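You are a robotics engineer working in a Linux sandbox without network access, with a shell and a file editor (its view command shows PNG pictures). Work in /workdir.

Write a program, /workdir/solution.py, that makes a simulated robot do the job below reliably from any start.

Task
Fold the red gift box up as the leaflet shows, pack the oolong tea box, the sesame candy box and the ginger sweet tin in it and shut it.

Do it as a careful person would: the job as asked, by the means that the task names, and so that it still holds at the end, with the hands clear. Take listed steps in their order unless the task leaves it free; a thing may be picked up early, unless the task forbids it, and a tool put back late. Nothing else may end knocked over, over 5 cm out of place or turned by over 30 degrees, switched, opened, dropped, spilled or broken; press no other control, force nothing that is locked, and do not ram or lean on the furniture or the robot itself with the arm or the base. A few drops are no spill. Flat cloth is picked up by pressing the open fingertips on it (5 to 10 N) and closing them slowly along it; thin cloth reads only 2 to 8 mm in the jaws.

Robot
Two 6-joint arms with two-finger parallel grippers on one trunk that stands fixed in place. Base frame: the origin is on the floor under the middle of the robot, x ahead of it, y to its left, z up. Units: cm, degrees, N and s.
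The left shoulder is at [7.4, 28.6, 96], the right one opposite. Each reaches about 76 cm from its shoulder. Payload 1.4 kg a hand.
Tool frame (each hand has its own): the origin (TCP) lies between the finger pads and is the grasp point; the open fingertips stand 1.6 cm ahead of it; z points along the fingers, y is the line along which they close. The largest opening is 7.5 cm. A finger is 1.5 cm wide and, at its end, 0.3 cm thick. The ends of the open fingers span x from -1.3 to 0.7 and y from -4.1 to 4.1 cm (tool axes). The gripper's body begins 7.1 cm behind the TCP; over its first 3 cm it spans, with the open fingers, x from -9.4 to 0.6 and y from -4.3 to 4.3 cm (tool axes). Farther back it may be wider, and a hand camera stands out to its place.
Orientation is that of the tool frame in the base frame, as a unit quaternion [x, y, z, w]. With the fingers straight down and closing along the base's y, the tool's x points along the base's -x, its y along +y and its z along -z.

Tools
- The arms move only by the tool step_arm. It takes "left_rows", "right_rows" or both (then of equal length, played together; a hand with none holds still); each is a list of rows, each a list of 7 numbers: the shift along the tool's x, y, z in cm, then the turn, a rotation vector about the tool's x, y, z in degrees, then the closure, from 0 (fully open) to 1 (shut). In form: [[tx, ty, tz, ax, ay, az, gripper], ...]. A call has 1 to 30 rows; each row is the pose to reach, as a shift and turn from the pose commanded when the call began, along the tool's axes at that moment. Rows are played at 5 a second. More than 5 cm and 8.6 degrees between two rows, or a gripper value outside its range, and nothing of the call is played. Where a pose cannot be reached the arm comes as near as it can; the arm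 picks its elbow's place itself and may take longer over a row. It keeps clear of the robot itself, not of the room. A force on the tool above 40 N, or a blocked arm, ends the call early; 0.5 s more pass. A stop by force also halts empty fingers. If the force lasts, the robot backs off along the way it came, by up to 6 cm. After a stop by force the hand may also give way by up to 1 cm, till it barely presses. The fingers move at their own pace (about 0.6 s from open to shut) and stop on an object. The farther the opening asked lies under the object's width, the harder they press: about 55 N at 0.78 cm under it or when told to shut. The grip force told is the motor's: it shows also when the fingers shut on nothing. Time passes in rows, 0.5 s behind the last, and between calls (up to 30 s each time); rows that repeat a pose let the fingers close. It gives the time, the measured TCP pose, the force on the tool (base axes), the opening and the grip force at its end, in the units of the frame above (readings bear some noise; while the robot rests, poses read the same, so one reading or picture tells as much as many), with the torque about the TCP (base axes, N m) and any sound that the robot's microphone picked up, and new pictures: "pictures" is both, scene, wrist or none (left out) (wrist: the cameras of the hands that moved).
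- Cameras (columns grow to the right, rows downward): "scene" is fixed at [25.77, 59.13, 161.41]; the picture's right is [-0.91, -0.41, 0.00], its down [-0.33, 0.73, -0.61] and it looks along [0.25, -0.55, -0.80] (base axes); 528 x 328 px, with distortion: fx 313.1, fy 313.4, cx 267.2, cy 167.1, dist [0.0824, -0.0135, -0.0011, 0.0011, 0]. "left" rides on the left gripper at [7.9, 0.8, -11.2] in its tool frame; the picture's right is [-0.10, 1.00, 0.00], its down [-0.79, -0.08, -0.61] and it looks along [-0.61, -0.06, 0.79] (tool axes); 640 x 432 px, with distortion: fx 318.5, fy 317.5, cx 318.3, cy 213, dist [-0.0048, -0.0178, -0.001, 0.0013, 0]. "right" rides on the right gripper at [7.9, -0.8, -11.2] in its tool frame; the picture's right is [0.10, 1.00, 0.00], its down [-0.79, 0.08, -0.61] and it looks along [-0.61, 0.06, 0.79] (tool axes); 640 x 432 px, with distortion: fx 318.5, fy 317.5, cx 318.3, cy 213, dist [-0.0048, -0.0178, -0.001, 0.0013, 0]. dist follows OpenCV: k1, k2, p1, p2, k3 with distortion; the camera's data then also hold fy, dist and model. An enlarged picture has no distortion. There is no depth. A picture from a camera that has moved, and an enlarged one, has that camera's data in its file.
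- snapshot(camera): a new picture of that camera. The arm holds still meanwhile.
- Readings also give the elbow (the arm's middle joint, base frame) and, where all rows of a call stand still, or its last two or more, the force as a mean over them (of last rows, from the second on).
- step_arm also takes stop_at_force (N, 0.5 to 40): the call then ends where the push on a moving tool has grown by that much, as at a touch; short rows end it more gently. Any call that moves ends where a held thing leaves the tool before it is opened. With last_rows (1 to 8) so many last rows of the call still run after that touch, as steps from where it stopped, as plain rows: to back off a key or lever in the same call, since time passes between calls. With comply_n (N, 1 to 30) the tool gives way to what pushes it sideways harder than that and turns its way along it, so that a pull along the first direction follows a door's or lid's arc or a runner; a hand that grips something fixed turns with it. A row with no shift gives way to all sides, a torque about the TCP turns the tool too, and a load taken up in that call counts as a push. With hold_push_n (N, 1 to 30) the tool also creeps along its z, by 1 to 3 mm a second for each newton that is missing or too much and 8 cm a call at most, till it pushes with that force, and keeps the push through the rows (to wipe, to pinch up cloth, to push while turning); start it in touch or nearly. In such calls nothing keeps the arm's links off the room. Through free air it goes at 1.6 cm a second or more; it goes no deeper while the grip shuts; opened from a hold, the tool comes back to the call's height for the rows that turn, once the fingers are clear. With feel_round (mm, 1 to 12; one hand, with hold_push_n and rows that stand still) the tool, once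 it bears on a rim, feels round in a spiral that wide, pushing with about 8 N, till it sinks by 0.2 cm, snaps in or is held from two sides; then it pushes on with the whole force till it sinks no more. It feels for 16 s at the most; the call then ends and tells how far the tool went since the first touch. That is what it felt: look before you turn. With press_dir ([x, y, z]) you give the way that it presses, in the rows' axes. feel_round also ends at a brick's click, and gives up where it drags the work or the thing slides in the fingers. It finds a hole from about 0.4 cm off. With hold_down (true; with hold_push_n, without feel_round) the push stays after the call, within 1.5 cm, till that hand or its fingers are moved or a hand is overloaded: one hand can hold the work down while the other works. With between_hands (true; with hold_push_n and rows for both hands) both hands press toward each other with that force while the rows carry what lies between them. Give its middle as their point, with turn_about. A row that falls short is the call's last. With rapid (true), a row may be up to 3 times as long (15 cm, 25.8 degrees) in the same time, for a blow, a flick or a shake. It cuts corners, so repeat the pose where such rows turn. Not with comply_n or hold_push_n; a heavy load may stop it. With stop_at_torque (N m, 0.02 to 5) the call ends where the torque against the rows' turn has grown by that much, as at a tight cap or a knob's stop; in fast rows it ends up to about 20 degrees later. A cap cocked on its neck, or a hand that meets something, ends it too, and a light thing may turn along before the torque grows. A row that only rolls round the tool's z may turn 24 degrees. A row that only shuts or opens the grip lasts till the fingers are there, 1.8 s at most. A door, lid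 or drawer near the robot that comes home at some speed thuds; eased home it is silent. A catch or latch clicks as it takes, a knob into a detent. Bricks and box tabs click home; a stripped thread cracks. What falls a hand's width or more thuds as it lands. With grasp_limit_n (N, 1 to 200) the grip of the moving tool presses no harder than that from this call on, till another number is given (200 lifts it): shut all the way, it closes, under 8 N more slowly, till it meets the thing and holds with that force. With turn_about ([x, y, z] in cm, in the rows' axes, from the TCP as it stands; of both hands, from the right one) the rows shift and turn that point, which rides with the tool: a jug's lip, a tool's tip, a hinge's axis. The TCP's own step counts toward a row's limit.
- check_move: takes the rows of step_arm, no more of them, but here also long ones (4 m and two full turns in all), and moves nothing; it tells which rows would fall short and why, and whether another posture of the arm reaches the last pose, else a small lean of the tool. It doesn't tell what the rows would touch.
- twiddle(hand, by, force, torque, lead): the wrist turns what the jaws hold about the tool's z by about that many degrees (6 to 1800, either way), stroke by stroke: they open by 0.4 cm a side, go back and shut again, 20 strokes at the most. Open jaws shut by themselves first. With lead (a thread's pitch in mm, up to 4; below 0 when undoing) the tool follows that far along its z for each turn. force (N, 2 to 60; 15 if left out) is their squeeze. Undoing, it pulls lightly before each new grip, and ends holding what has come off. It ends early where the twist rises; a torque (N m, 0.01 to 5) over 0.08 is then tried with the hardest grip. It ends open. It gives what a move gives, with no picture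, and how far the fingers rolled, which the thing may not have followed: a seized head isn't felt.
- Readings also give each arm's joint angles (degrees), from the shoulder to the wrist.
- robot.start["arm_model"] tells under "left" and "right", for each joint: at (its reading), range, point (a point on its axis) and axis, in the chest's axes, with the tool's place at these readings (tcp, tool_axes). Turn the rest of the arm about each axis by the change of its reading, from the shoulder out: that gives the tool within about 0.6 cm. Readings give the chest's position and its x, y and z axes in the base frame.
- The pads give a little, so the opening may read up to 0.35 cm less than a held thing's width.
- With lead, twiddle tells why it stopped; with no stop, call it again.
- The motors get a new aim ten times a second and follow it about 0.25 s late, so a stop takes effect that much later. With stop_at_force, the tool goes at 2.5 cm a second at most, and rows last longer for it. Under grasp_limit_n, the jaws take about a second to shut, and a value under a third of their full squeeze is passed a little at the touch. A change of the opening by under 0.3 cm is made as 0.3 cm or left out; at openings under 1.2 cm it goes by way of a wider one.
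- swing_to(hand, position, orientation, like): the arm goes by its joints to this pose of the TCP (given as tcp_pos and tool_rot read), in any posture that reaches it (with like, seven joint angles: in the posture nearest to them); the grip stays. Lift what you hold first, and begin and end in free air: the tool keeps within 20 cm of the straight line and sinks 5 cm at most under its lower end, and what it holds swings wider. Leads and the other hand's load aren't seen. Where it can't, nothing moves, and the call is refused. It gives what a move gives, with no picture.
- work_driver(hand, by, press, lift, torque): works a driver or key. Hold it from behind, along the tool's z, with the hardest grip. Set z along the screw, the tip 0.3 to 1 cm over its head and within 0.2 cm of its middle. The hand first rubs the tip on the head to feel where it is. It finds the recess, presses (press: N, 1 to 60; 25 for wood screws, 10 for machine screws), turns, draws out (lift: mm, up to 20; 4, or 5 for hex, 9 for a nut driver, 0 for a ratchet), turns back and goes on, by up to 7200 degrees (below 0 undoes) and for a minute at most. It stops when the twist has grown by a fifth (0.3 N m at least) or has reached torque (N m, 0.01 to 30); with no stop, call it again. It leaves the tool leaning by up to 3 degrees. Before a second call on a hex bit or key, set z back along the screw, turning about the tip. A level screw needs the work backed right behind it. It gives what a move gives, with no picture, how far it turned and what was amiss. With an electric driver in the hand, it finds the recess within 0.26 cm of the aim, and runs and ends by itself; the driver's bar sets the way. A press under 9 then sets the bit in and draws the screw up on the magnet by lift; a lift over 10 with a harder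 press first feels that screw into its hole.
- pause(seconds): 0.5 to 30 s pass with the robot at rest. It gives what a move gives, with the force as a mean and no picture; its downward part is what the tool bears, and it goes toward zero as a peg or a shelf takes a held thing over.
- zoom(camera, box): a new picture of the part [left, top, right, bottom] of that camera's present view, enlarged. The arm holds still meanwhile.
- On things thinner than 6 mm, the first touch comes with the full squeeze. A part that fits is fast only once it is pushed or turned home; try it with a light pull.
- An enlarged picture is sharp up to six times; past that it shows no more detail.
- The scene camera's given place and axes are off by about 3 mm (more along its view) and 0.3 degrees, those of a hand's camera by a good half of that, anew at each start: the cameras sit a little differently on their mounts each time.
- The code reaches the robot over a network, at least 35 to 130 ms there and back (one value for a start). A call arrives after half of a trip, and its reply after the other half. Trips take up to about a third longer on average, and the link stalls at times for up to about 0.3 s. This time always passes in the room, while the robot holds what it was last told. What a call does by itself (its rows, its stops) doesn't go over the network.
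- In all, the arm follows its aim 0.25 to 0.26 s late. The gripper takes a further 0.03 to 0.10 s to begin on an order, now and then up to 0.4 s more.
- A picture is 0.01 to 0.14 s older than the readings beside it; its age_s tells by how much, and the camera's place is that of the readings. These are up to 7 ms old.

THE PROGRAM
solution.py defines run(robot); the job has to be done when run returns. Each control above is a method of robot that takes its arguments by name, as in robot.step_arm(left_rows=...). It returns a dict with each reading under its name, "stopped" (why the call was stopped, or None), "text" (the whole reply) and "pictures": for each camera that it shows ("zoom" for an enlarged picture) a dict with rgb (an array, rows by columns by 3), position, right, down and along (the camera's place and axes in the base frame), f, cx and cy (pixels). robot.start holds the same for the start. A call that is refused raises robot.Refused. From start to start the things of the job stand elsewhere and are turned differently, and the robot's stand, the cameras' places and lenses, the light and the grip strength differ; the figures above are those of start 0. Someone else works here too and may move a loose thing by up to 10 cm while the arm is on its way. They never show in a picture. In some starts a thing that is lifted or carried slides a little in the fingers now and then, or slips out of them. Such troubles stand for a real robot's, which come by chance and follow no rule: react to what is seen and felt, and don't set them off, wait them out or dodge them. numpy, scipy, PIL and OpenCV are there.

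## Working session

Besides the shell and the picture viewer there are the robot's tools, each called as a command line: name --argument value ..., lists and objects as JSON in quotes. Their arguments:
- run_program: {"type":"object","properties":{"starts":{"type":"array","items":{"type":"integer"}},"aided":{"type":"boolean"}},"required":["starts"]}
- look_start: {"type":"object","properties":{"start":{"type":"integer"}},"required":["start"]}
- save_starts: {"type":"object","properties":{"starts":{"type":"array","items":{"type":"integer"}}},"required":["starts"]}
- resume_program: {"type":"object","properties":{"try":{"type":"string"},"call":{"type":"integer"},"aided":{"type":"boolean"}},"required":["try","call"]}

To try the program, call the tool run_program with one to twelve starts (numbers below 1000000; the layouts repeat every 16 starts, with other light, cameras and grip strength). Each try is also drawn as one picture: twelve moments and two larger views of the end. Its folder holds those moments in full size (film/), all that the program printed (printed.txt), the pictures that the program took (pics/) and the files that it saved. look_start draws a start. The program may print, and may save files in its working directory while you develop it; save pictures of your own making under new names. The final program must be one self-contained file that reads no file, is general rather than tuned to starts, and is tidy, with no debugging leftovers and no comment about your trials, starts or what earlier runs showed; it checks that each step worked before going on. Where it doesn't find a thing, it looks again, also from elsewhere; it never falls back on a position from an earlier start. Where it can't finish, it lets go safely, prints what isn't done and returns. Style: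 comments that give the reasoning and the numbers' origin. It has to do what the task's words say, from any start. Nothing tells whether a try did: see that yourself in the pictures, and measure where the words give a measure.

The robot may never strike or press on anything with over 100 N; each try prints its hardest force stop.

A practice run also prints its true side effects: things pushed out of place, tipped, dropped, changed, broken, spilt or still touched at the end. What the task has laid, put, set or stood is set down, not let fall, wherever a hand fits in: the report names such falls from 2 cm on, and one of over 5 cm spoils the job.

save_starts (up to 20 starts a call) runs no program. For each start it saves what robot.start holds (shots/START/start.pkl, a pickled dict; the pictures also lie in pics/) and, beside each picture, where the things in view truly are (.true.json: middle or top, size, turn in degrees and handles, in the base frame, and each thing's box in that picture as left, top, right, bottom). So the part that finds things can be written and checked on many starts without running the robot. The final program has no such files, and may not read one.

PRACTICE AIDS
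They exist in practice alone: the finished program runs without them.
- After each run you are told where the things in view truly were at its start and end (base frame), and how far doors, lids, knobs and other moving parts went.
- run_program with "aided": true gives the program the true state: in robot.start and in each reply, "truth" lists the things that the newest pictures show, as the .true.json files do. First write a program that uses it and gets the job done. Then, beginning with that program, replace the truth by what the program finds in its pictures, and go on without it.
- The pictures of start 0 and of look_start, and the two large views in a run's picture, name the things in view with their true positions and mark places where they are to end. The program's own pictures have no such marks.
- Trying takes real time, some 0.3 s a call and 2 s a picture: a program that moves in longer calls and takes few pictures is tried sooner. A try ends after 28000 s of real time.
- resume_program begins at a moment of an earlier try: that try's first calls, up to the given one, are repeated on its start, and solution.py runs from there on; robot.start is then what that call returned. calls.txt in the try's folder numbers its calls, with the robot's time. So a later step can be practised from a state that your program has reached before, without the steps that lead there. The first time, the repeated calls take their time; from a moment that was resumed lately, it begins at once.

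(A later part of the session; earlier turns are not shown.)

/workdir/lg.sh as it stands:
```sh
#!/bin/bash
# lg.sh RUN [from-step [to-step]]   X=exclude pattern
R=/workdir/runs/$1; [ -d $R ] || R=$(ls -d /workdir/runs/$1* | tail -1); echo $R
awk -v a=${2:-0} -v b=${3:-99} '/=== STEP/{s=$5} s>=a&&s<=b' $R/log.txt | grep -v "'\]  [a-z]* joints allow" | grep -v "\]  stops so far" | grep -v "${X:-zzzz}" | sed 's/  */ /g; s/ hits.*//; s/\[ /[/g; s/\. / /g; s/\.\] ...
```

```bash
cd /workdir && N=70 W=190 X=" go " ./lg.sh 087_start89 11 16; echo ------; N=60 W=190 X="zzz" ./lg.sh 087_start90 9 16
```

```text
/workdir/runs/087_start89
822  === STEP 11 pack ginger sweet tin real 2054
831  item shift:2422 ginger True [32.9 -11.5 73.5 0 ] moved [-1.1 1.5 -0.9 0 ] ([34.1, -12.6, 75.3], 48.0, 0)
833  item shift:2422 ginger True [32.7 -11.3 73.6 0 ] moved [-0.2 0.2 0.1 0 ] ([34.1, -12.6, 75.3], 48.0, 0)
846  item shift:2422 ginger True [32.9 -11.7 73.6 0 ] moved [-1.1 1.3 -0.8 0 ] ([34.1, -12.6, 75.3], 48.0, 0)
848  item shift:2422 ginger True [32.6 -11.3 73.5 0 ] moved [-0.3 0.4 -0.1 0 ] ([34.1, -12.6, 75.3], 48.0, 0)
861  item shift:2422 ginger True [32.7 -11.8 73.5 0 ] moved [-1.3 1.2 -0.9 0 ] ([33.9, -12.8, 75.3], 46.0, 0)
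863  item shift:2422 ginger True [32.6 -11.5 73.5 0 ] moved [-0.1 0.3 0 0 ] ([33.9, -12.8, 75.3], 46.0, 0)
876  item shift:2422 ginger True [32.6 -12.1 73.5 0 ] moved [-1.4 0.9 -0.9 0 ] ([33.8, -13.0, 75.3], 44.0, 0)
878  item shift:2422 ginger True [32.4 -11.8 73.5 0 ] moved [-0.1 0.3 0 0 ] ([33.8, -13.0, 75.3], 44.0, 0)
891  item shift:2422 ginger True [32.5 -12.3 73.7 0 ] moved [-1.5 0.7 -0.7 0 ] ([33.7, -13.1, 75.3], 39.0, 0)
893  item shift:2422 ginger True [32.3 -11.9 73.5 0 ] moved [-0.2 0.4 -0.2 0 ] ([33.7, -13.1, 75.3], 39.0, 0)
906  item shift:2422 ginger True [32.4 -12.2 73.5 0 ] moved [-1.6 0.8 -0.9 0 ] ([33.6, -13.2, 75.3], 33.0, 0)
908  item shift:2422 ginger True [32.2 -11.8 73.5 0 ] moved [-0.2 0.4 0 0 ] ([33.6, -13.2, 75.3], 33.0, 0)
921  item shift:2422 ginger True [32.3 -12.2 73.5 0 ] moved [-1.7 0.8 -0.9 0 ] ([33.5, -13.1, 75.3], 30.0, 0)
923  item shift:2422 ginger True [32.2 -11.8 73.5 0 ] moved [-0.1 0.4 0 0 ] ([33.5, -13.1, 75.3], 30.0, 0)
927  FAILED Stuck('the ginger sweet tin cannot be brought into the box')
932  === END real 2235
------
/workdir/runs/087_start90
731  === STEP 9 pack oolong tea box real 2101
735  go pick:2427 r tip [43.5 14.5 9.3] goal [44.1 14.4 8.7] F [0.5 0.2 -1.1] w 6.76 g 0
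736  item shift:2422 oolong True [34.3 -34.2 74.2 184 ] moved [1.3 -1.2 -0.2 10 ] ([33.8, -34.1, 75.5], 5.0, 0)
737  ! pick:2433 ['r'] right hand out of reach, approached as far as the arm can: row 2 (row 2: the arm would meet the robot's body; short by 0.5 cm and 1.0 degrees)
737  go pick:2433 r tip [43.3 16.5 7.2] goal [42.8 18.8 4 ] F [-0.3 -0.8 1.1] w 6.76 g 0
738  item shift:2422 oolong True [34.2 -34 74.3 184.8] moved [-0.1 0.2 0.1 0.8] ([33.8, -34.1, 75.5], 5.0, 0)
739  ! pick:2441 ['r'] right hand out of reach, approached as far as the arm can: row 1 (row 1: the arm would meet the robot's body; short by 1.2 cm and 2.0 degrees)
739  go pick:2441 r tip [43.4 16.5 7.2] goal [42.6 18.8 3.7] F [-1.1 -0.5 1.2] w 6.76 g 0
740  ! pick:2441 ['r'] right hand out of reach, approached as far as the arm can: row 1 (row 1: the arm would meet the robot's body; short by 1.1 cm and 2.0 degrees)
740  go pick:2441 r tip [43.4 16.5 7.2] goal [42 19.6 1.9] F [-0.4 -0 1.1] w 6.76 g 0
741  ! pick:2441 ['r'] right hand out of reach, approached as far as the arm can: row 1 (row 1: the arm would meet the robot's body; short by 1.1 cm and 2.0 degrees)
741  go pick:2441 r tip [43.4 16.4 7.2] goal [42 19.6 0.9] F [-0.5 -1.7 1.5] w 6.76 g 0
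742  ! pick:2446 ['r'] right hand out of reach, approached as far as the arm can: row 1 (row 1: the arm would meet the robot's body; short by 2.4 cm and 2.0 degrees)
742  go pick:2446 r tip [43.4 16.4 7.2] goal [44.3 16.4 8.9] F [-0.7 -1.2 -0.2] w 6.76 g 0
745  go pick:2427 r tip [43.5 15.3 8.5] goal [43.8 15.4 8.6] F [0.4 -0.8 -0.6] w 6.76 g 0
746  item shift:2422 oolong True [34.3 -34 74.3 5 ] moved [0.3 -1 -0.1 5 ] ([33.8, -34.1, 75.5], 5.0, 0)
747  ! pick:2433 ['r'] right hand out of reach, approached as far as the arm can: row 2 (row 2: the arm would meet the robot's body; short by 1.8 cm and 2.0 degrees)
747  go pick:2433 r tip [43 16.6 7.2] goal [42.7 18.6 4.1] F [0 0.9 0.3] w 6.76 g 0
748  item shift:2422 oolong True [34 -34 74.5 4.2] moved [-0.2 0 0.2 -0.8] ([33.8, -34.1, 75.5], 5.0, 0)
749  ! pick:2441 ['r'] right hand out of reach, approached as far as the arm can: row 1 (row 1: the arm would meet the robot's body; short by 1.1 cm and 2.0 degrees)
749  go pick:2441 r tip [43 16.6 7.2] goal [42.7 18.6 3.9] F [-1.1 -1.3 0.9] w 6.76 g 0
750  ! pick:2441 ['r'] right hand out of reach, approached as far as the arm can: row 1 (row 1: the arm would meet the robot's body; short by 1.2 cm and 1.0 degrees)
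750  go pick:2441 r tip [43 16.6 7.2] goal [42.1 19.5 2.1] F [0.2 -1.1 0.7] w 6.76 g 0
751  ! pick:2441 ['r'] right hand out of reach, approached as far as the arm can: row 1 (row 1: the arm would meet the robot's body; short by 1.1 cm and 1.0 degrees)
751  go pick:2441 r tip [43 16.6 7.2] goal [42.1 19.5 1.1] F [-0.5 -0.8 1.4] w 6.76 g 0
752  ! pick:2446 ['r'] right hand out of reach, approached as far as the arm can: row 1 (row 1: the arm would meet the robot's body; short by 2.3 cm and 1.0 degrees)
752  go pick:2446 r tip [43 16.6 7.2] goal [44.4 16.2 9.1] F [-0.1 -0.6 1.2] w 6.76 g 0
755  go pick:2427 r tip [43.6 15.4 8.6] goal [43.8 15.4 8.6] F [2.5 -1.4 -0.6] w 6.76 g 0
756  item shift:2422 oolong True [34 -33.9 74.6 5 ] moved [-0 -0.9 0.2 5 ] ([33.8, -34.1, 75.5], 5.0, 0)
757  ! pick:2433 ['r'] right hand out of reach, approached as far as the arm can: row 2 (row 2: the arm would meet the robot's body; short by 1.4 cm and 1.0 degrees)
757  go pick:2433 r tip [43.1 16.7 7.1] goal [42.7 18.3 4.4] F [-1.1 0 -0.7] w 6.76 g 0
758  item shift:2422 oolong True [33.9 -33.8 74.7 5.8] moved [-0.1 0 0.1 0.8] ([33.8, -34.1, 75.5], 5.0, 0)
759  ! pick:2441 ['r'] right hand out of reach, approached as far as the arm can: row 1 (row 1: the arm would meet the robot's body; short by 1.2 cm and 2.0 degrees)
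759  go pick:2441 r tip [43.1 16.7 7 ] goal [42.6 18.4 4.1] F [0.1 -0.9 -0.1] w 6.76 g 0
760  ! pick:2441 ['r'] right hand out of reach, approached as far as the arm can: row 1 (row 1: the arm would meet the robot's body; short by 1.1 cm and 2.0 degrees)
760  go pick:2441 r tip [43.1 16.7 7 ] goal [42 19.2 2.3] F [0.3 -1.1 0.5] w 6.76 g 0
761  ! pick:2441 ['r'] right hand out of reach, approached as far as the arm can: row 1 (row 1: the arm would meet the robot's body; short by 1.2 cm and 2.0 degrees)
761  go pick:2441 r tip [43.1 16.7 7 ] goal [42 19.2 1.3] F [-1.1 -1.1 1.3] w 6.76 g 0
762  ! pick:2446 ['r'] right hand out of reach, approached as far as the arm can: row 1 (row 1: the arm would meet the robot's body; short by 2.2 cm and 1.0 degrees)
762  go pick:2446 r tip [43.1 16.7 7 ] goal [44.4 16.1 9.3] F [-0 -0.4 0.9] w 6.76 g 0
765  go pick:2427 r tip [43.4 15.5 8.8] goal [43.8 15.4 8.6] F [0.3 -1.4 -0.4] w 6.76 g 0
766  item shift:2422 oolong True [34 -33.9 74.6 5 ] moved [-0 -0.9 0.2 5 ] ([33.8, -34.1, 75.5], 5.0, 0)
767  ! pick:2433 ['r'] right hand out of reach, approached as far as the arm can: row 2 (row 2: the arm would meet the robot's body; short by 1.5 cm and 1.0 degrees)
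767  go pick:2433 r tip [43.1 16.7 7.1] goal [42.8 18.4 4.4] F [0.2 -1.3 -0.4] w 6.76 g 0
768  item shift:2422 oolong True [33.9 -33.9 74.6 4.3] moved [-0.1 0 0 -0.7] ([33.8, -34.1, 75.5], 5.0, 0)
769  ! pick:2441 ['r'] right hand out of reach, approached as far as the arm can: row 1 (row 1: the arm would meet the robot's body; short by 1.0 cm and 1.0 degrees)
769  go pick:2441 r tip [43.1 16.7 7.1] goal [42.6 18.5 4 ] F [-0.9 -0.5 0.5] w 6.76 g 0
770  ! pick:2441 ['r'] right hand out of reach, approached as far as the arm can: row 1 (row 1: the arm would meet the robot's body; short by 1.2 cm and 1.0 degrees)
770  go pick:2441 r tip [43.1 16.7 7.1] goal [42 19.3 2.2] F [0.4 0.1 1.2] w 6.76 g 0
771  ! pick:2441 ['r'] right hand out of reach, approached as far as the arm can: row 1 (row 1: the arm would meet the robot's body; short by 1.1 cm and 1.0 degrees)
771  go pick:2441 r tip [43.1 16.7 7.1] goal [42 19.3 1.2] F [-0.9 0.3 0.7] w 6.76 g 0
772  ! pick:2446 ['r'] right hand out of reach, approached as far as the arm can: row 1 (row 1: the arm would meet the robot's body; short by 2.2 cm and 1.0 degrees)
772  go pick:2446 r tip [43.1 16.7 7.1] goal [44.4 16.1 9.2] F [0.4 0.6 0.2] w 6.76 g 0
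775  go pick:2427 r tip [43.5 15.3 8.7] goal [43.8 15.4 8.6] F [-0.2 0.5 -1.3] w 6.76 g 0
776  item shift:2422 oolong True [34.1 -33.9 74.5 5 ] moved [0.1 -0.9 0.1 5 ] ([33.8, -34.1, 75.5], 5.0, 0)
777  ! pick:2433 ['r'] right hand out of reach, approached as far as the arm can: row 2 (row 2: the arm would meet the robot's body; short by 1.4 cm and 1.0 degrees)
777  go pick:2433 r tip [43.1 16.6 7.1] goal [42.7 18.5 4.3] F [-0.5 -1.5 1 ] w 6.76 g 0
778  item shift:2422 oolong True [34.1 -33.9 74.5 5 ] moved [-0 -0 -0 0] ([33.8, -34.1, 75.5], 5.0, 0)
779  ! pick:2441 ['r'] right hand out of reach, approached as far as the arm can: row 1 (row 1: the arm would meet the robot's body; short by 1.1 cm and 2.0 degrees)
779  go pick:2441 r tip [43.1 16.6 7.1] goal [42.6 18.6 3.8] F [0.3 -1.2 0.5] w 6.76 g 0
```

```bash
cd /workdir && cat s1_geo.py s4_bot.py
```

```text
"""Fold a flat roll-end gift box, pack three things in it and shut it.

Box frame: the origin is the middle of the box's floor on the table, X runs along the box's length
(to the right, seen from the front wall), Y toward the lid and Z up. A hinge reads 0 when flat and
90 when folded as in the finished box. Lengths are in cm, angles in degrees and forces in N.

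Creased card springs back: a crease held at an angle a for half a minute keeps about two thirds of
(a - 15), so every panel that has to stand by itself is folded to about 150.
"""
import contextlib
import itertools
import re

import cv2
import numpy as np
from scipy.optimize import least_squares
from scipy.spatial.transform import Rotation

TABLE = 74.0                            # height of the table top
END = {'left': -1, 'right': 1}          # sign of X at the end of the box that a hand works on
OTHER = {'left': 'right', 'right': 'left'}
BASE = {'left': np.array([6., 30]), 'right': np.array([6., -30])}   # each arm's first axis
TIP = np.array([0, 0, 1.6])             # end of the fingers in the tool frame
DOWN = np.diag([-1., 1, -1])            # fingers straight down, closing along y
JAWS = 7.5                              # largest opening
STIFFNESS = np.array([80, 80, 80, 10, 10, 10.])   # N m/rad: three large and three small motors


class Stuck(Exception):
    """A step that could not be brought off."""


class Bumped(Exception):
    """A move that was ended by force."""


class Dropped(Exception):
    """A carried thing has left the fingers."""


# ------------------------------------------------------------------------------------- geometry

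def vec(*numbers):
    return np.array(numbers, float)


def sin(a):
    return np.sin(np.radians(a))


def cos(a):
    return np.cos(np.radians(a))


def ramp(x, *points):
    """Piecewise linear function through the points (x, y), level beyond the ends."""
    return np.interp(x, *zip(*points))


def unit(v):
    return v / np.linalg.norm(v, axis=-1, keepdims=True)


def wrap(a, period=360):
    return (a + period / 2) % period - period / 2


def rot(axis, angle):
    x, y, z = np.asarray(axis, float) / np.linalg.norm(axis)
    K = np.array([[0, -z, y], [z, 0, -x], [-y, x, 0]])
    return np.eye(3) + sin(angle) * K + (1 - cos(angle)) * K @ K


def rot_x(a):
    return rot((1, 0, 0), a)


def rot_y(a):
    return rot((0, 1, 0), a)


def rot_z(a):
    return rot((0, 0, 1), a)


def to_vector(R):
    return np.degrees(Rotation.from_matrix(R).as_rotvec())


def from_vector(v):
    return rot(v, np.linalg.norm(v)) if np.any(v) else np.eye(3)


def aimed(heading, tilt, camera):
    """Fingers tilted from straight down toward `heading`, the hand's camera toward `camera`."""
    return rot((sin(heading), -cos(heading), 0), tilt) @ rot_z(camera - 180) @ DOWN


def finger(R, toward, closure=0):
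    """Tool-frame tip of the finger whose pad faces the direction `toward`."""
    return vec(0, -np.sign(R[:, 1] @ toward) * (JAWS / 2 * (1 - closure) + .05), TIP[2])


def closure_for(width):
    return float(np.clip(1 - width / JAWS, 0, 1))


def descend(cost, start, axes, sizes):
    """Pattern search: step along the axes while that lowers the cost, in ever smaller steps."""
    best = np.array(start, float)
    least = cost(best)
    for size in sizes:
        while True:
            trials = [best + k * size * np.array(axis) for axis in axes for k in (1, -1)]
            costs = [cost(trial) for trial in trials]
            if min(costs) >= least:
                break
            least, best = min(costs), trials[np.argmin(costs)]
    return best


def rectangle(length, width):
    return np.array([(-1, -1), (1, -1), (1, 1), (-1, 1)]) * (length / 2, width / 2)


class Goal:
    """Where the TCP truly is to be, the closure, and the force to be applied at tool point `on`.

    A raw goal is sent as it is, without any correction for the arm's errors.
    """

    def __init__(self, p, R, closure=None, force=None, on=TIP, raw=False):
        self.p, self.R, self.closure = np.array(p, float), R, closure
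        self.force, self.on, self.raw = force, on, raw

    def shifted(self, by):
        return Goal(self.p + by, self.R, self.closure, self.force, self.on)


# ------------------------------------------------------------------------------------- the arms

class Arm:
    """Kinematics from robot.start['arm_model'], and the arm's shape as a set of spheres."""
    JOINTS = [0, 1, 3, 4, 5, 6]         # the third reading belongs to no joint
    WRIST = vec(-4.4, 0, -16.6)         # where the last two axes cross, in the tool frame

    def __init__(self, model, chest, hand):
        self.hand = hand
        self.zero = np.array(model['at'])[self.JOINTS]
        self.low, self.high = np.array(model['range'])[self.JOINTS].T
        self.points = np.array(model['point'])[self.JOINTS] + chest
        self.axes = np.array(model['axis'])[self.JOINTS]
        self.tcp = np.array(model['tcp']) + chest
        self.tool = Rotation.from_matrix(np.array(model['tool_axes']).T).as_matrix()

    def chain(self, q):
        """TCP position and orientation, and a point and the direction of each joint's axis."""
        R, t, points, axes = np.eye(3), np.zeros(3), [], []
        for point, axis, angle in zip(self.points, self.axes, q - self.zero):
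            points.append(R @ point + t)
            axes.append(R @ axis)
            turn = rot(axis, angle)
            R, t = R @ turn, t + R @ (point - turn @ point)
        return R @ self.tcp + t, R @ self.tool, np.array(points), np.array(axes)

    def pose(self, q):
        return self.chain(q)[:2]

    def jacobian(self, q):
        """Shift (cm) and turn (degrees) of the tool for one degree of each joint."""
        p, _, points, axes = self.chain(q)
        return np.r_[np.radians(np.cross(axes, p - points).T), axes.T]

    def inverse(self, p, R, q, rounds=40):
        """Joint angles near q for a pose, and the error left (a radian counts as 20 cm)."""
        for _ in range(rounds):
            p1, R1, points, axes = self.chain(q)
            error = np.r_[p - p1, 20 * Rotation.from_matrix(R @ R1.T).as_rotvec()]
            if np.abs(error).max() < .01:
                break
            J = np.r_[np.cross(axes, p1 - points).T, 20 * axes.T]
            step = np.degrees(J.T @ np.linalg.solve(J @ J.T + np.eye(6), error))
            q = np.clip(q + step * min(1, 25 / np.abs(step).max()), self.low, self.high)
        return q, np.linalg.norm(error)

    def solve(self, p, R):
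        """As inverse, in the elbow-up posture that faces the wrist."""
        x, y, _ = p + R @ self.WRIST - self.points[0]
        heading = np.degrees(np.arctan2(y, x)) * self.axes[0][2]
        tried = []
        for roll in (0, 80, -80):
            tried.append(self.inverse(p, R, vec(heading, 30, 80, 50, 90, roll), 25))
            if tried[-1][1] < .03:
                break
        return min(tried, key=lambda t: t[1])

    def slack(self, q):
        """Degrees left to the nearest joint limit; an elbow under 14 is too straight to push."""
        return min(np.minimum(q - self.low, self.high - q).min(), q[2] - 14)

    def spheres(self, q, closure, load=()):
        """Rows of x, y, z, radius, ending with the upper arm's six. Sizes are from the pictures."""
        p, R, points, axes = self.chain(q)
        half = JAWS / 2 * (1 - closure)
        a_finger = [(.1, .2, 1.2, .45), (-.2, .4, 0, .8), (0, .7, -1.8, 1), (-2, .5, -1.8, 1),
                    (0, 1.1, -4, 1.2), (-2.5, 1, -4, 1.2), (-5.3, 1, -4.2, 1.2),
                    (-8.2, 1, -4.9, 1.1), (-8.2, 1, -7, 1.1), (0, 1, -6, 1.1)]
        hand = [(x, k * (half + y), z, r) for k in (1, -1) for x, y, z, r in a_finger]
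        hand += [(x, y, -6.8, 1.5) for x in (-8, -4.2, -.3) for y in (-2.8, 0, 2.8)]    # palm
        hand += [(-4.4, 0, z, 3) for z in (-10, -13, -16, -18.5)]                       # motors
        hand += [(x, -END[self.hand] * x / 10, -12.4, r)                                # camera
                 for x, r in ((8, 1.8), (5, .7), (3, .7), (1, .7))]
        hand = np.array(hand + list(load))
        wrist = p + R @ self.WRIST
        out = axes[4] * np.sign((points[4] - wrist) @ axes[4])
        up = np.cross(axes[3], points[3] - points[2])
        up *= np.sign(up[2]) / np.linalg.norm(up)
        links = [[*wrist + out * k, 3.1] for k in (5.5, 7.8)]
        links += [[*points[3] + axes[3] * k, 3.2] for k in (-1.5, 1.5)]
        links += [[*points[2] + (points[3] - points[2]) * t + 4 * (1 - t) * up, 3.3]
                  for t in np.linspace(0, .85, 7)]
        links += [[*points[1] + (points[2] - points[1]) * t, 3.5] for t in np.linspace(.3, 1, 6)]
        return np.r_[np.c_[hand[:, :3] @ R.T + p, hand[:, 3]], links]


def sphere_gap(S, T):
    apart = np.linalg.norm(S[:, None, :3] - T[None, :, :3], axis=2)
    return (apart - S[:, None, 3] - T[None, :, 3]).min()


def trunk_gap(S):
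    """Room to the two shelves of the trunk that the arms refuse to come near."""
    x, y, z, r = S[:-6].T
    gaps = []
    for front, bottom, top, half in ((20.1, 86.8, 88.7, 45.5), (24.6, 82.8, 85.3, 48.4)):
        apart = [np.maximum(x - front, 0), np.maximum(top - z, z - bottom), np.maximum(abs(y) - half, 0)]
        gaps.append((np.linalg.norm(apart, axis=0) - r).min())
    return min(gaps)


def tray_gap(tray, S):
    """Room to the tray (16 x 24 cm) with the things on it, which reach 2.6 cm above the table."""
    beside = np.maximum(np.abs((S[:, :2] - tray[:2]) @ rot_z(tray[2])[:2, :2]) - (8, 12), 0)
    above = np.maximum(S[:, 2] - TABLE - 2.8, 0)
    return (np.hypot(np.linalg.norm(beside, axis=1), above) - S[:, 3]).min()


# ------------------------------------------------------------------------------------ the robot

class Offsets:
    """An arm's true joint angles less the read ones, from what its camera has seen.

    About 2 degrees of them are fixed, 0.6 change with the posture and 0.4 with the moment's load
    and play; the scene camera's error adds a fixed 0.5 cm. A Gaussian process sorts these out, so
    that the latest picture counts where it was taken and all the others further off.
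    """

    def __init__(self, arm):
        self.arm, self.seen = arm, []

    def shared(self, q):
        """How much of the error at each sighting is found again at joint angles q (square degrees)."""
        return np.array([2 ** 2 + .6 ** 2 * np.exp(-np.linalg.norm(q - there) / 100) for there, _ in self.seen])

    def add(self, q, error):
        self.seen = self.seen[-39:] + [(q, error)]
        count, J = len(self.seen), np.array([self.arm.jacobian(there) for there, _ in self.seen])
        joints = np.array([self.shared(there) for there, _ in self.seen]) + .4 ** 2 * np.eye(count)
        K = np.einsum('ab,aij,bkj->aibk', joints, J, J) + np.diag([.5 ** 2] * 3 + [0] * 3)[:, None]
        K = K.reshape(6 * count, -1) + np.diag(np.tile([.07 ** 2] * 3 + [.2 ** 2] * 3, count))
        weights = np.linalg.solve(K, np.concatenate([error for _, error in self.seen])).reshape(-1, 6)
        self.pulls, self.shift = np.einsum('aij,ai->aj', J, weights), .5 ** 2 * weights[:, :3].sum(0)

    def at(self, q):
        if not self.seen:
            return np.zeros(6)
        shares, J = self.shared(q), self.arm.jacobian(q)
        shares[-1] += .4 ** 2 * np.exp(-np.linalg.norm(q - self.seen[-1][0]) / 40)
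        return shares @ self.pulls + J.T @ np.linalg.solve(J @ J.T + .002 * np.eye(6), (*self.shift, 0, 0, 0))


class Bot:
    """The robot, and what is known about the things in front of it."""

    def __init__(self, robot):
        self.robot, self.now = robot, robot.start
        chest = np.array(self.now['chest position'])
        self.arm = {h: Arm(self.now['arm_model'][h], chest, h) for h in END}
        self.command = {h: self.reading(h) for h in END}
        self.closure = {h: closure_for(self.width(h)) for h in END}
        self.offsets = {h: Offsets(self.arm[h]) for h in END}
        self.trim = {h: np.zeros(6) for h in END}       # added to the command to cancel a lag
        self.goal = {}                                  # each hand's latest goal
        self.load = {h: [] for h in END}                # tool-frame spheres of what a hand carries
        self.scene = self.now['pictures']['scene']
        self.gains = {}                                 # each camera's white balance
        self.box = self.tray = self.edge = self.grip = None
        self.home = None                                # the box's place for raising the long walls

    # ---- readings

    def joints(self, hand):
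        return np.array(self.now[hand + '_joint angles'])[Arm.JOINTS]

    def width(self, hand):
        return float(self.now[hand + '_width'])

    def reading(self, hand):
        return np.array(self.now[hand + '_tcp_pos']), Rotation.from_quat(self.now[hand + '_tool_rot']).as_matrix()

    def error(self, hand):
        """Shift and turn that take the tool from where it is read to where it is."""
        q = self.joints(hand)
        return self.arm[hand].jacobian(q) @ self.offsets[hand].at(q)

    def pose(self, hand):
        (p, R), error = self.reading(hand), self.error(hand)
        return p + error[:3], from_vector(error[3:]) @ R

    def tip(self, hand, point=TIP):
        """Where a point of the tool is in the box frame."""
        p, R = self.pose(hand)
        return self.box.R.T @ (p + R @ point - self.box.origin)

    def angle(self, *hinges):
        return sum(self.box.angles[name] for name in hinges)

    # ---- moves

    def at(self, place, R, closure=None, point=TIP, force=None):
        """The goal that puts a point of the tool at `place`; all is given in the box frame."""
        B = self.box.R
        return Goal(self.box.origin + B @ (np.array(place, float) - R @ point), B @ R, closure,
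                    None if force is None else B @ np.array(force, float))

    def aim(self, hand, goal):
        """The pose to command. The joints are springs, so a force is a matter of aiming beyond."""
        if goal.raw:
            return goal.p, goal.R
        arm = self.arm[hand]
        q, miss = arm.inverse(goal.p, goal.R, self.joints(hand), 12)
        if miss > .1:
            q = arm.solve(goal.p, goal.R)[0]
        p1, R1, points, axes = arm.chain(q)
        q = q - self.offsets[hand].at(q - self.offsets[hand].at(q)) + self.trim[hand]
        if goal.force is not None:
            q = q + np.degrees(np.cross(axes, p1 + R1 @ goal.on - points) @ goal.force / 100 / STIFFNESS)
        p2, R2 = arm.pose(q)
        return goal.p + p2 - p1, R2 @ R1.T @ goal.R

    def rows(self, hand, goals, speed, turn):
        """Poses through the goals, at most `speed` cm and `turn` degrees apart, all within reach."""
        arm, q, closure = self.arm[hand], self.joints(hand), self.closure[hand]
        rows, last = [], self.command[hand]
        for goal in goals:
            self.goal[hand] = goal
            closure = closure if goal.closure is None else goal.closure
            target = self.aim(hand, goal)
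            for p, R in between(last, target, steps(last, target, speed, turn)):
                q, miss = arm.inverse(p, R, q)
                if miss > .1:
                    p, R = arm.pose(np.clip(q, arm.low + 1, arm.high - 1))
                rows.append((p, R, closure))
            last = target
        return rows

    def play(self, rows, **options):
        """Send up to 30 of the rows; gives how many of them were played."""
        call, source, last = {h: [] for h in rows}, [], dict(self.command)
        for i, row in enumerate(zip(*rows.values())):
            count = max(steps(last[h], r, 4.9, 8.5) for h, r in zip(rows, row))
            if i and len(source) + count > 30:
                break
            source += [i] * count
            for h, (p, R, closure) in zip(rows, row):
                p0, R0 = self.command[h]
                call[h] += [[*map(float, R0.T @ (p1 - p0)), *map(float, to_vector(R0.T @ R1)), float(closure)]
                            for p1, R1 in between(last[h], (p, R), count)]
                last[h] = p, R
        self.now = self.robot.step_arm(**{h + '_rows': call[h] for h in rows}, **options)
        done = source[-1] + 1
        if self.now['stopped']:
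            # Any stop makes the measured poses the commanded ones, for both hands.
            row = re.search(r'row (\d+)', self.now['stopped'])
            done = source[min(int(row.group(1)), len(source)) - 1] + 1 if row else done
            last = {h: self.reading(h) for h in END}
        elif 'out of reach' in self.now['text']:
            last.update({h: self.reading(h) for h in rows})
        self.command = last
        self.closure.update({h: rows[h][done - 1][2] for h in rows})
        return done

    def go(self, goals, speed=3., turn=8., **options):
        """Move one or both hands through their lists of goals; gives the replies' text."""
        rows = {h: self.rows(h, goals[h], speed, turn) for h in goals}
        count = max(map(len, rows.values()))
        rows = {h: r + r[-1:] * (count - len(r)) for h, r in rows.items()}
        text = ''
        while count:
            done = self.play(rows, **options)
            rows, count = {h: r[done:] for h, r in rows.items()}, count - done
            text, stop = text + self.now['text'], self.now['stopped']
            if not stop:
                continue
            for h in END.keys() - rows.keys():      # the stop has ended the other hand's push
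                if h in self.goal and self.goal[h].force is not None:
                    self.play({h: self.rows(h, [self.goal[h]], 1.5, 8)})
            if 'left the tool' not in stop:
                raise Bumped(text)
            if any(self.load[h] for h in rows):
                raise Dropped(text)
        return text

    def move(self, hand, *goals, **options):
        return self.go({hand: goals}, **options)

    def track(self, hand, *goals, free=None, **options):
        """Go from goal to goal and trim away what lag is left, but for that along `free`.

        The wrist gives up to 0.65 cm for each newton, so a pushing tip would leave its path.
        """
        weight, limit = vec(1, 1, 1, .35, .35, .35), vec(2.5, 2.5, 2.5, 9, 9, 5)
        for goal in goals:
            self.move(hand, goal, **options)
            p, R = self.pose(hand)
            lag = np.r_[goal.p - p, to_vector(goal.R @ R.T)]
            if free is not None:
                n = goal.force / np.linalg.norm(goal.force) if free is True else self.box.R @ free
                lag[:3] -= n * (n @ (goal.p + goal.R @ TIP - p - R @ TIP))
            J = weight[:, None] * self.arm[hand].jacobian(self.joints(hand))
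            step = J.T @ np.linalg.solve(J @ J.T + .002 * np.eye(6), weight * lag)
            self.trim[hand] = np.clip(self.trim[hand] + .7 * step, -limit, limit)

    def relax(self, hand):
        self.trim[hand] = np.zeros(6)

    def wait(self, seconds):
        self.now = self.robot.pause(seconds=seconds)

    def room(self, hand, q, closure, frames, other):
        """The least gap between an arm at joint angles q and everything else."""
        S = self.arm[hand].spheres(q, closure, self.load[hand])
        gaps = [panel_gap(frames, S), sphere_gap(S, other) - .5, trunk_gap(S) + 1.5,
                (S[:, 2] - S[:, 3]).min() - TABLE - .3, q[2] / 6 - 1.5]
        return min(gaps if self.tray is None else gaps + [tray_gap(self.tray, S)])

    def ends(self, hand, goal):
        """Joint angles of the present command and of the command for the goal."""
        self.relax(hand)
        arm = self.arm[hand]
        start = arm.inverse(*self.command[hand], self.joints(hand))[0]
        return start, np.clip(arm.solve(*self.aim(hand, goal))[0], arm.low + 1, arm.high - 1)

    def route(self, hand, postures, closure):
        """Raw goals along straight lines in joint space."""
        return [Goal(*self.arm[hand].pose(q), closure, raw=True) for q in sweep(postures)]

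    def travel(self, hand, goal, wanted=2.5):
        """Go to a goal through free air, on a way that keeps `wanted` cm off everything known."""
        arm, mate = self.arm[hand], OTHER[hand]
        closure = self.closure[hand] if goal.closure is None else goal.closure
        frames = self.box.frames() if self.box else {}
        commanded = self.arm[mate].inverse(*self.command[mate], self.joints(mate))[0]
        other = np.vstack([self.arm[mate].spheres(q, self.closure[mate]) for q in (self.joints(mate), commanded)])
        start, end = self.ends(hand, goal)
        offset = (self.offsets[hand].at(start) + self.offsets[hand].at(end)) / 2

        def room(q):
            return self.room(hand, q + offset, closure, frames, other)

        def shortfall(vias, give_up):
            # Close to a tight start or end no more room can be asked than there is.
            postures, worst = sweep([start, *vias, end]), 0
            for q in postures[::5] + postures:
                need = min([wanted] + [gap - .3 + .2 * np.linalg.norm(arm.pose(q)[0] - p) for p, gap in tight])
                worst = max(worst, need - room(q))
                if worst > give_up:
                    break
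            return worst

        def raised(q, up, back):
            p, R = arm.pose(q)
            return np.clip(arm.inverse(p + (0, 0, up) - back * R[:, 2], R, q, 8)[0], arm.low + 5, arm.high - 5)

        tight = [(arm.pose(q)[0], room(q)) for q in (start, end)]
        plain = [[]] + [[raised(q, up, back) for q in (start, end)]
                        for up, back in ((5, 0), (0, 5), (12, 0), (8, 6), (22, 0), (32, 0))]
        dice, least, best = np.random.default_rng(0), 99, []
        for i in range(250):
            if i < len(plain):
                vias = plain[i]
            else:
                vias = [np.clip(q + dice.normal(size=6) * dice.choice([4, 10, 20]), arm.low + 5, arm.high - 5)
                        for q in (best if i % 2 and best else plain[1 + i // 2 % 6])]
            lack = shortfall(vias, least)
            if lack < least:
                least, best = lack, vias
            if least <= 0:
                break
        self.move(hand, *self.route(hand, [start, *best, end], goal.closure))
        self.goal[hand] = goal

    def park(self, *hands):
        """Wait above the table's near corners, the camera looking down at the work."""
        for hand in hands:
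            self.travel(hand, Goal((32, 38 if hand == 'left' else -30, 96), DOWN))

    def back_off(self, hand, by=7):
        """Take the push off, let go of the card, and draw the hand back along its fingers."""
        self.relax(hand)
        p, R = self.pose(hand)
        self.move(hand, Goal(p - .5 * R[:, 2], R), speed=1.5)
        if self.width(hand) > .08 and not self.load[hand]:
            wide = closure_for(3 if self.width(hand) < .6 else JAWS)
            self.move(hand, *[Goal(p - .5 * R[:, 2], R, min(wide, self.closure[hand]))] * 4, grasp_limit_n=40)
        self.move(hand, Goal(p - by * R[:, 2] + (0, 0, 2), R), speed=1.5)

    # ---- pictures

    def view(self, camera):
        picture = self.robot.snapshot(camera=camera)['pictures'][camera]
        if camera not in self.gains:
            self.gains[camera] = white_balance(picture)
        if camera == 'scene':
            return View(picture, self.gains[camera])
        return View(picture, self.gains[camera], self.reading(camera)[0], self.error(camera), (.5, 1.5))

    def zoom(self, points, margin=4):
        """An enlarged picture from the scene camera that holds the points."""
        height, width = self.scene['rgb'].shape[:2]
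        u = project(self.scene, points)
        pad = margin * self.scene['f'] / np.linalg.norm(points.mean(0) - self.scene['position'])
        low, high = np.clip([u.min(0) - pad, u.max(0) + pad], 0, (width, height))
        low = np.minimum(low, (width - 40, height - 25))
        window = [int(x) for x in (*low, *np.maximum(high, low + (40, 25)))]
        return View(self.robot.zoom(camera='scene', box=window)['pictures']['zoom'], self.gains['scene'])

    def learn(self, hand, view):
        """Keep the error of a hand's pose that its picture has shown, if it has shown enough edges."""
        if view.hits > 30:
            self.offsets[hand].add(self.joints(hand), view.error.copy())

    def look(self, hand):
        """Find where the hand is from its picture of the box, which is taken to be as last seen."""
        view = self.view(hand)
        register(self.box, view)
        self.learn(hand, view)

    def see(self, *hands, guess=(), moved=1.):
        """Find the box anew with the scene camera and these hands' cameras.

        `guess` gives, for each hinge that has been turned, about what it should read and by how
        much that may be off; `moved` tells by how many cm the box may have slid. The hand that
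        holds the box looks into it too, but its offsets stay as they were when it took hold.
        """
        guess = dict(guess)
        holder = [self.grip.hand] if self.grip and guess and self.grip.hand not in hands else []
        for _ in range(2):      # a box that has been moved far may lie partly outside the zoom
            before = self.box.place.copy()
            self.box.angles.update({name: angle for name, (angle, _) in guess.items()})
            views = [self.zoom(self.box.corners())] + [self.view(h) for h in (*hands, *holder)]
            follow(self.box, views, {name: doubt for name, (_, doubt) in guess.items()}, moved)
            if np.abs((self.box.place - before) / (3, 3, 12)).max() < 1:
                break
        for hand, view in zip(hands, views[1:]):
            self.learn(hand, view)

    def approach(self, hand, goal, *hinges):
        """Travel to goal(), a place just off the box, and look, above all at these hinges; follow
        if the box has been moved."""
        for _ in range(3):
            self.travel(hand, goal())
            self.see(hand, guess={name: (self.angle(name), 6) for name in hinges})
            if np.linalg.norm(goal().p - self.goal[hand].p) < 2:
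                break

    # ---- where to work

    def best_place(self, usual, keys, least_x=0):
        """A place for the box near the usual one, on the table and clear of the tray, at which
        the key poses (hand, goal at the box's present place) are well within reach."""
        B, origin = self.box.R, self.box.origin
        keys = [(self.arm[h], B.T @ (p - origin), B.T @ R, g.closure or 0) for h, g in keys for p, R in [self.aim(h, g)]]

        def cost(place):
            box = Box(place, self.box.angles)
            corners = box.corners()
            gaps = [self.clearance(box), corners[:4, 0].min() - self.edge + 1, place[0] - least_x + 2]
            for arm, p, R, closure in keys:
                q, miss = arm.solve(box.origin + box.R @ p, box.R @ R)
                S = arm.spheres(q, closure)
                gaps += [arm.slack(q) / 5 - 2 * miss, trunk_gap(S) + .5, tray_gap(self.tray, S) + .5]
            return (np.maximum(2 - np.array(gaps), 0) ** 2).sum() + .01 * (((place - usual) / (1, 1, 1.5)) ** 2).sum()

        return descend(cost, usual, np.diag([1, 1, 3]), (4, 2, 1))

    def clearance(self, box):
        """Room between the card and the tray, or the leaflet's stand at the table's far side."""
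        points = border_points(box.frames())[0][::4]
        return min(tray_gap(self.tray, np.c_[points, np.zeros(len(points))]), self.edge + 55 - points[:, 0].max())


def steps(a, b, speed, turn):
    """Into how many rows the way from pose a to pose b has to be cut."""
    ratio = max(np.linalg.norm(b[0] - a[0]) / speed, np.linalg.norm(to_vector(a[1].T @ b[1])) / turn)
    return max(1, int(np.ceil(ratio)))


def between(a, b, count):
    turn = to_vector(a[1].T @ b[1])
    return [(a[0] + (b[0] - a[0]) * t, a[1] @ from_vector(turn * t)) for t in np.arange(1, count + 1) / count]


def sweep(postures):
    """Joint angles at most 4 degrees apart along the lines from each posture to the next."""
    return [q for a, b in zip(postures, postures[1:])
            for q in np.linspace(a, b, int(np.abs(b - a).max() / 4) + 2)[1:]]
```

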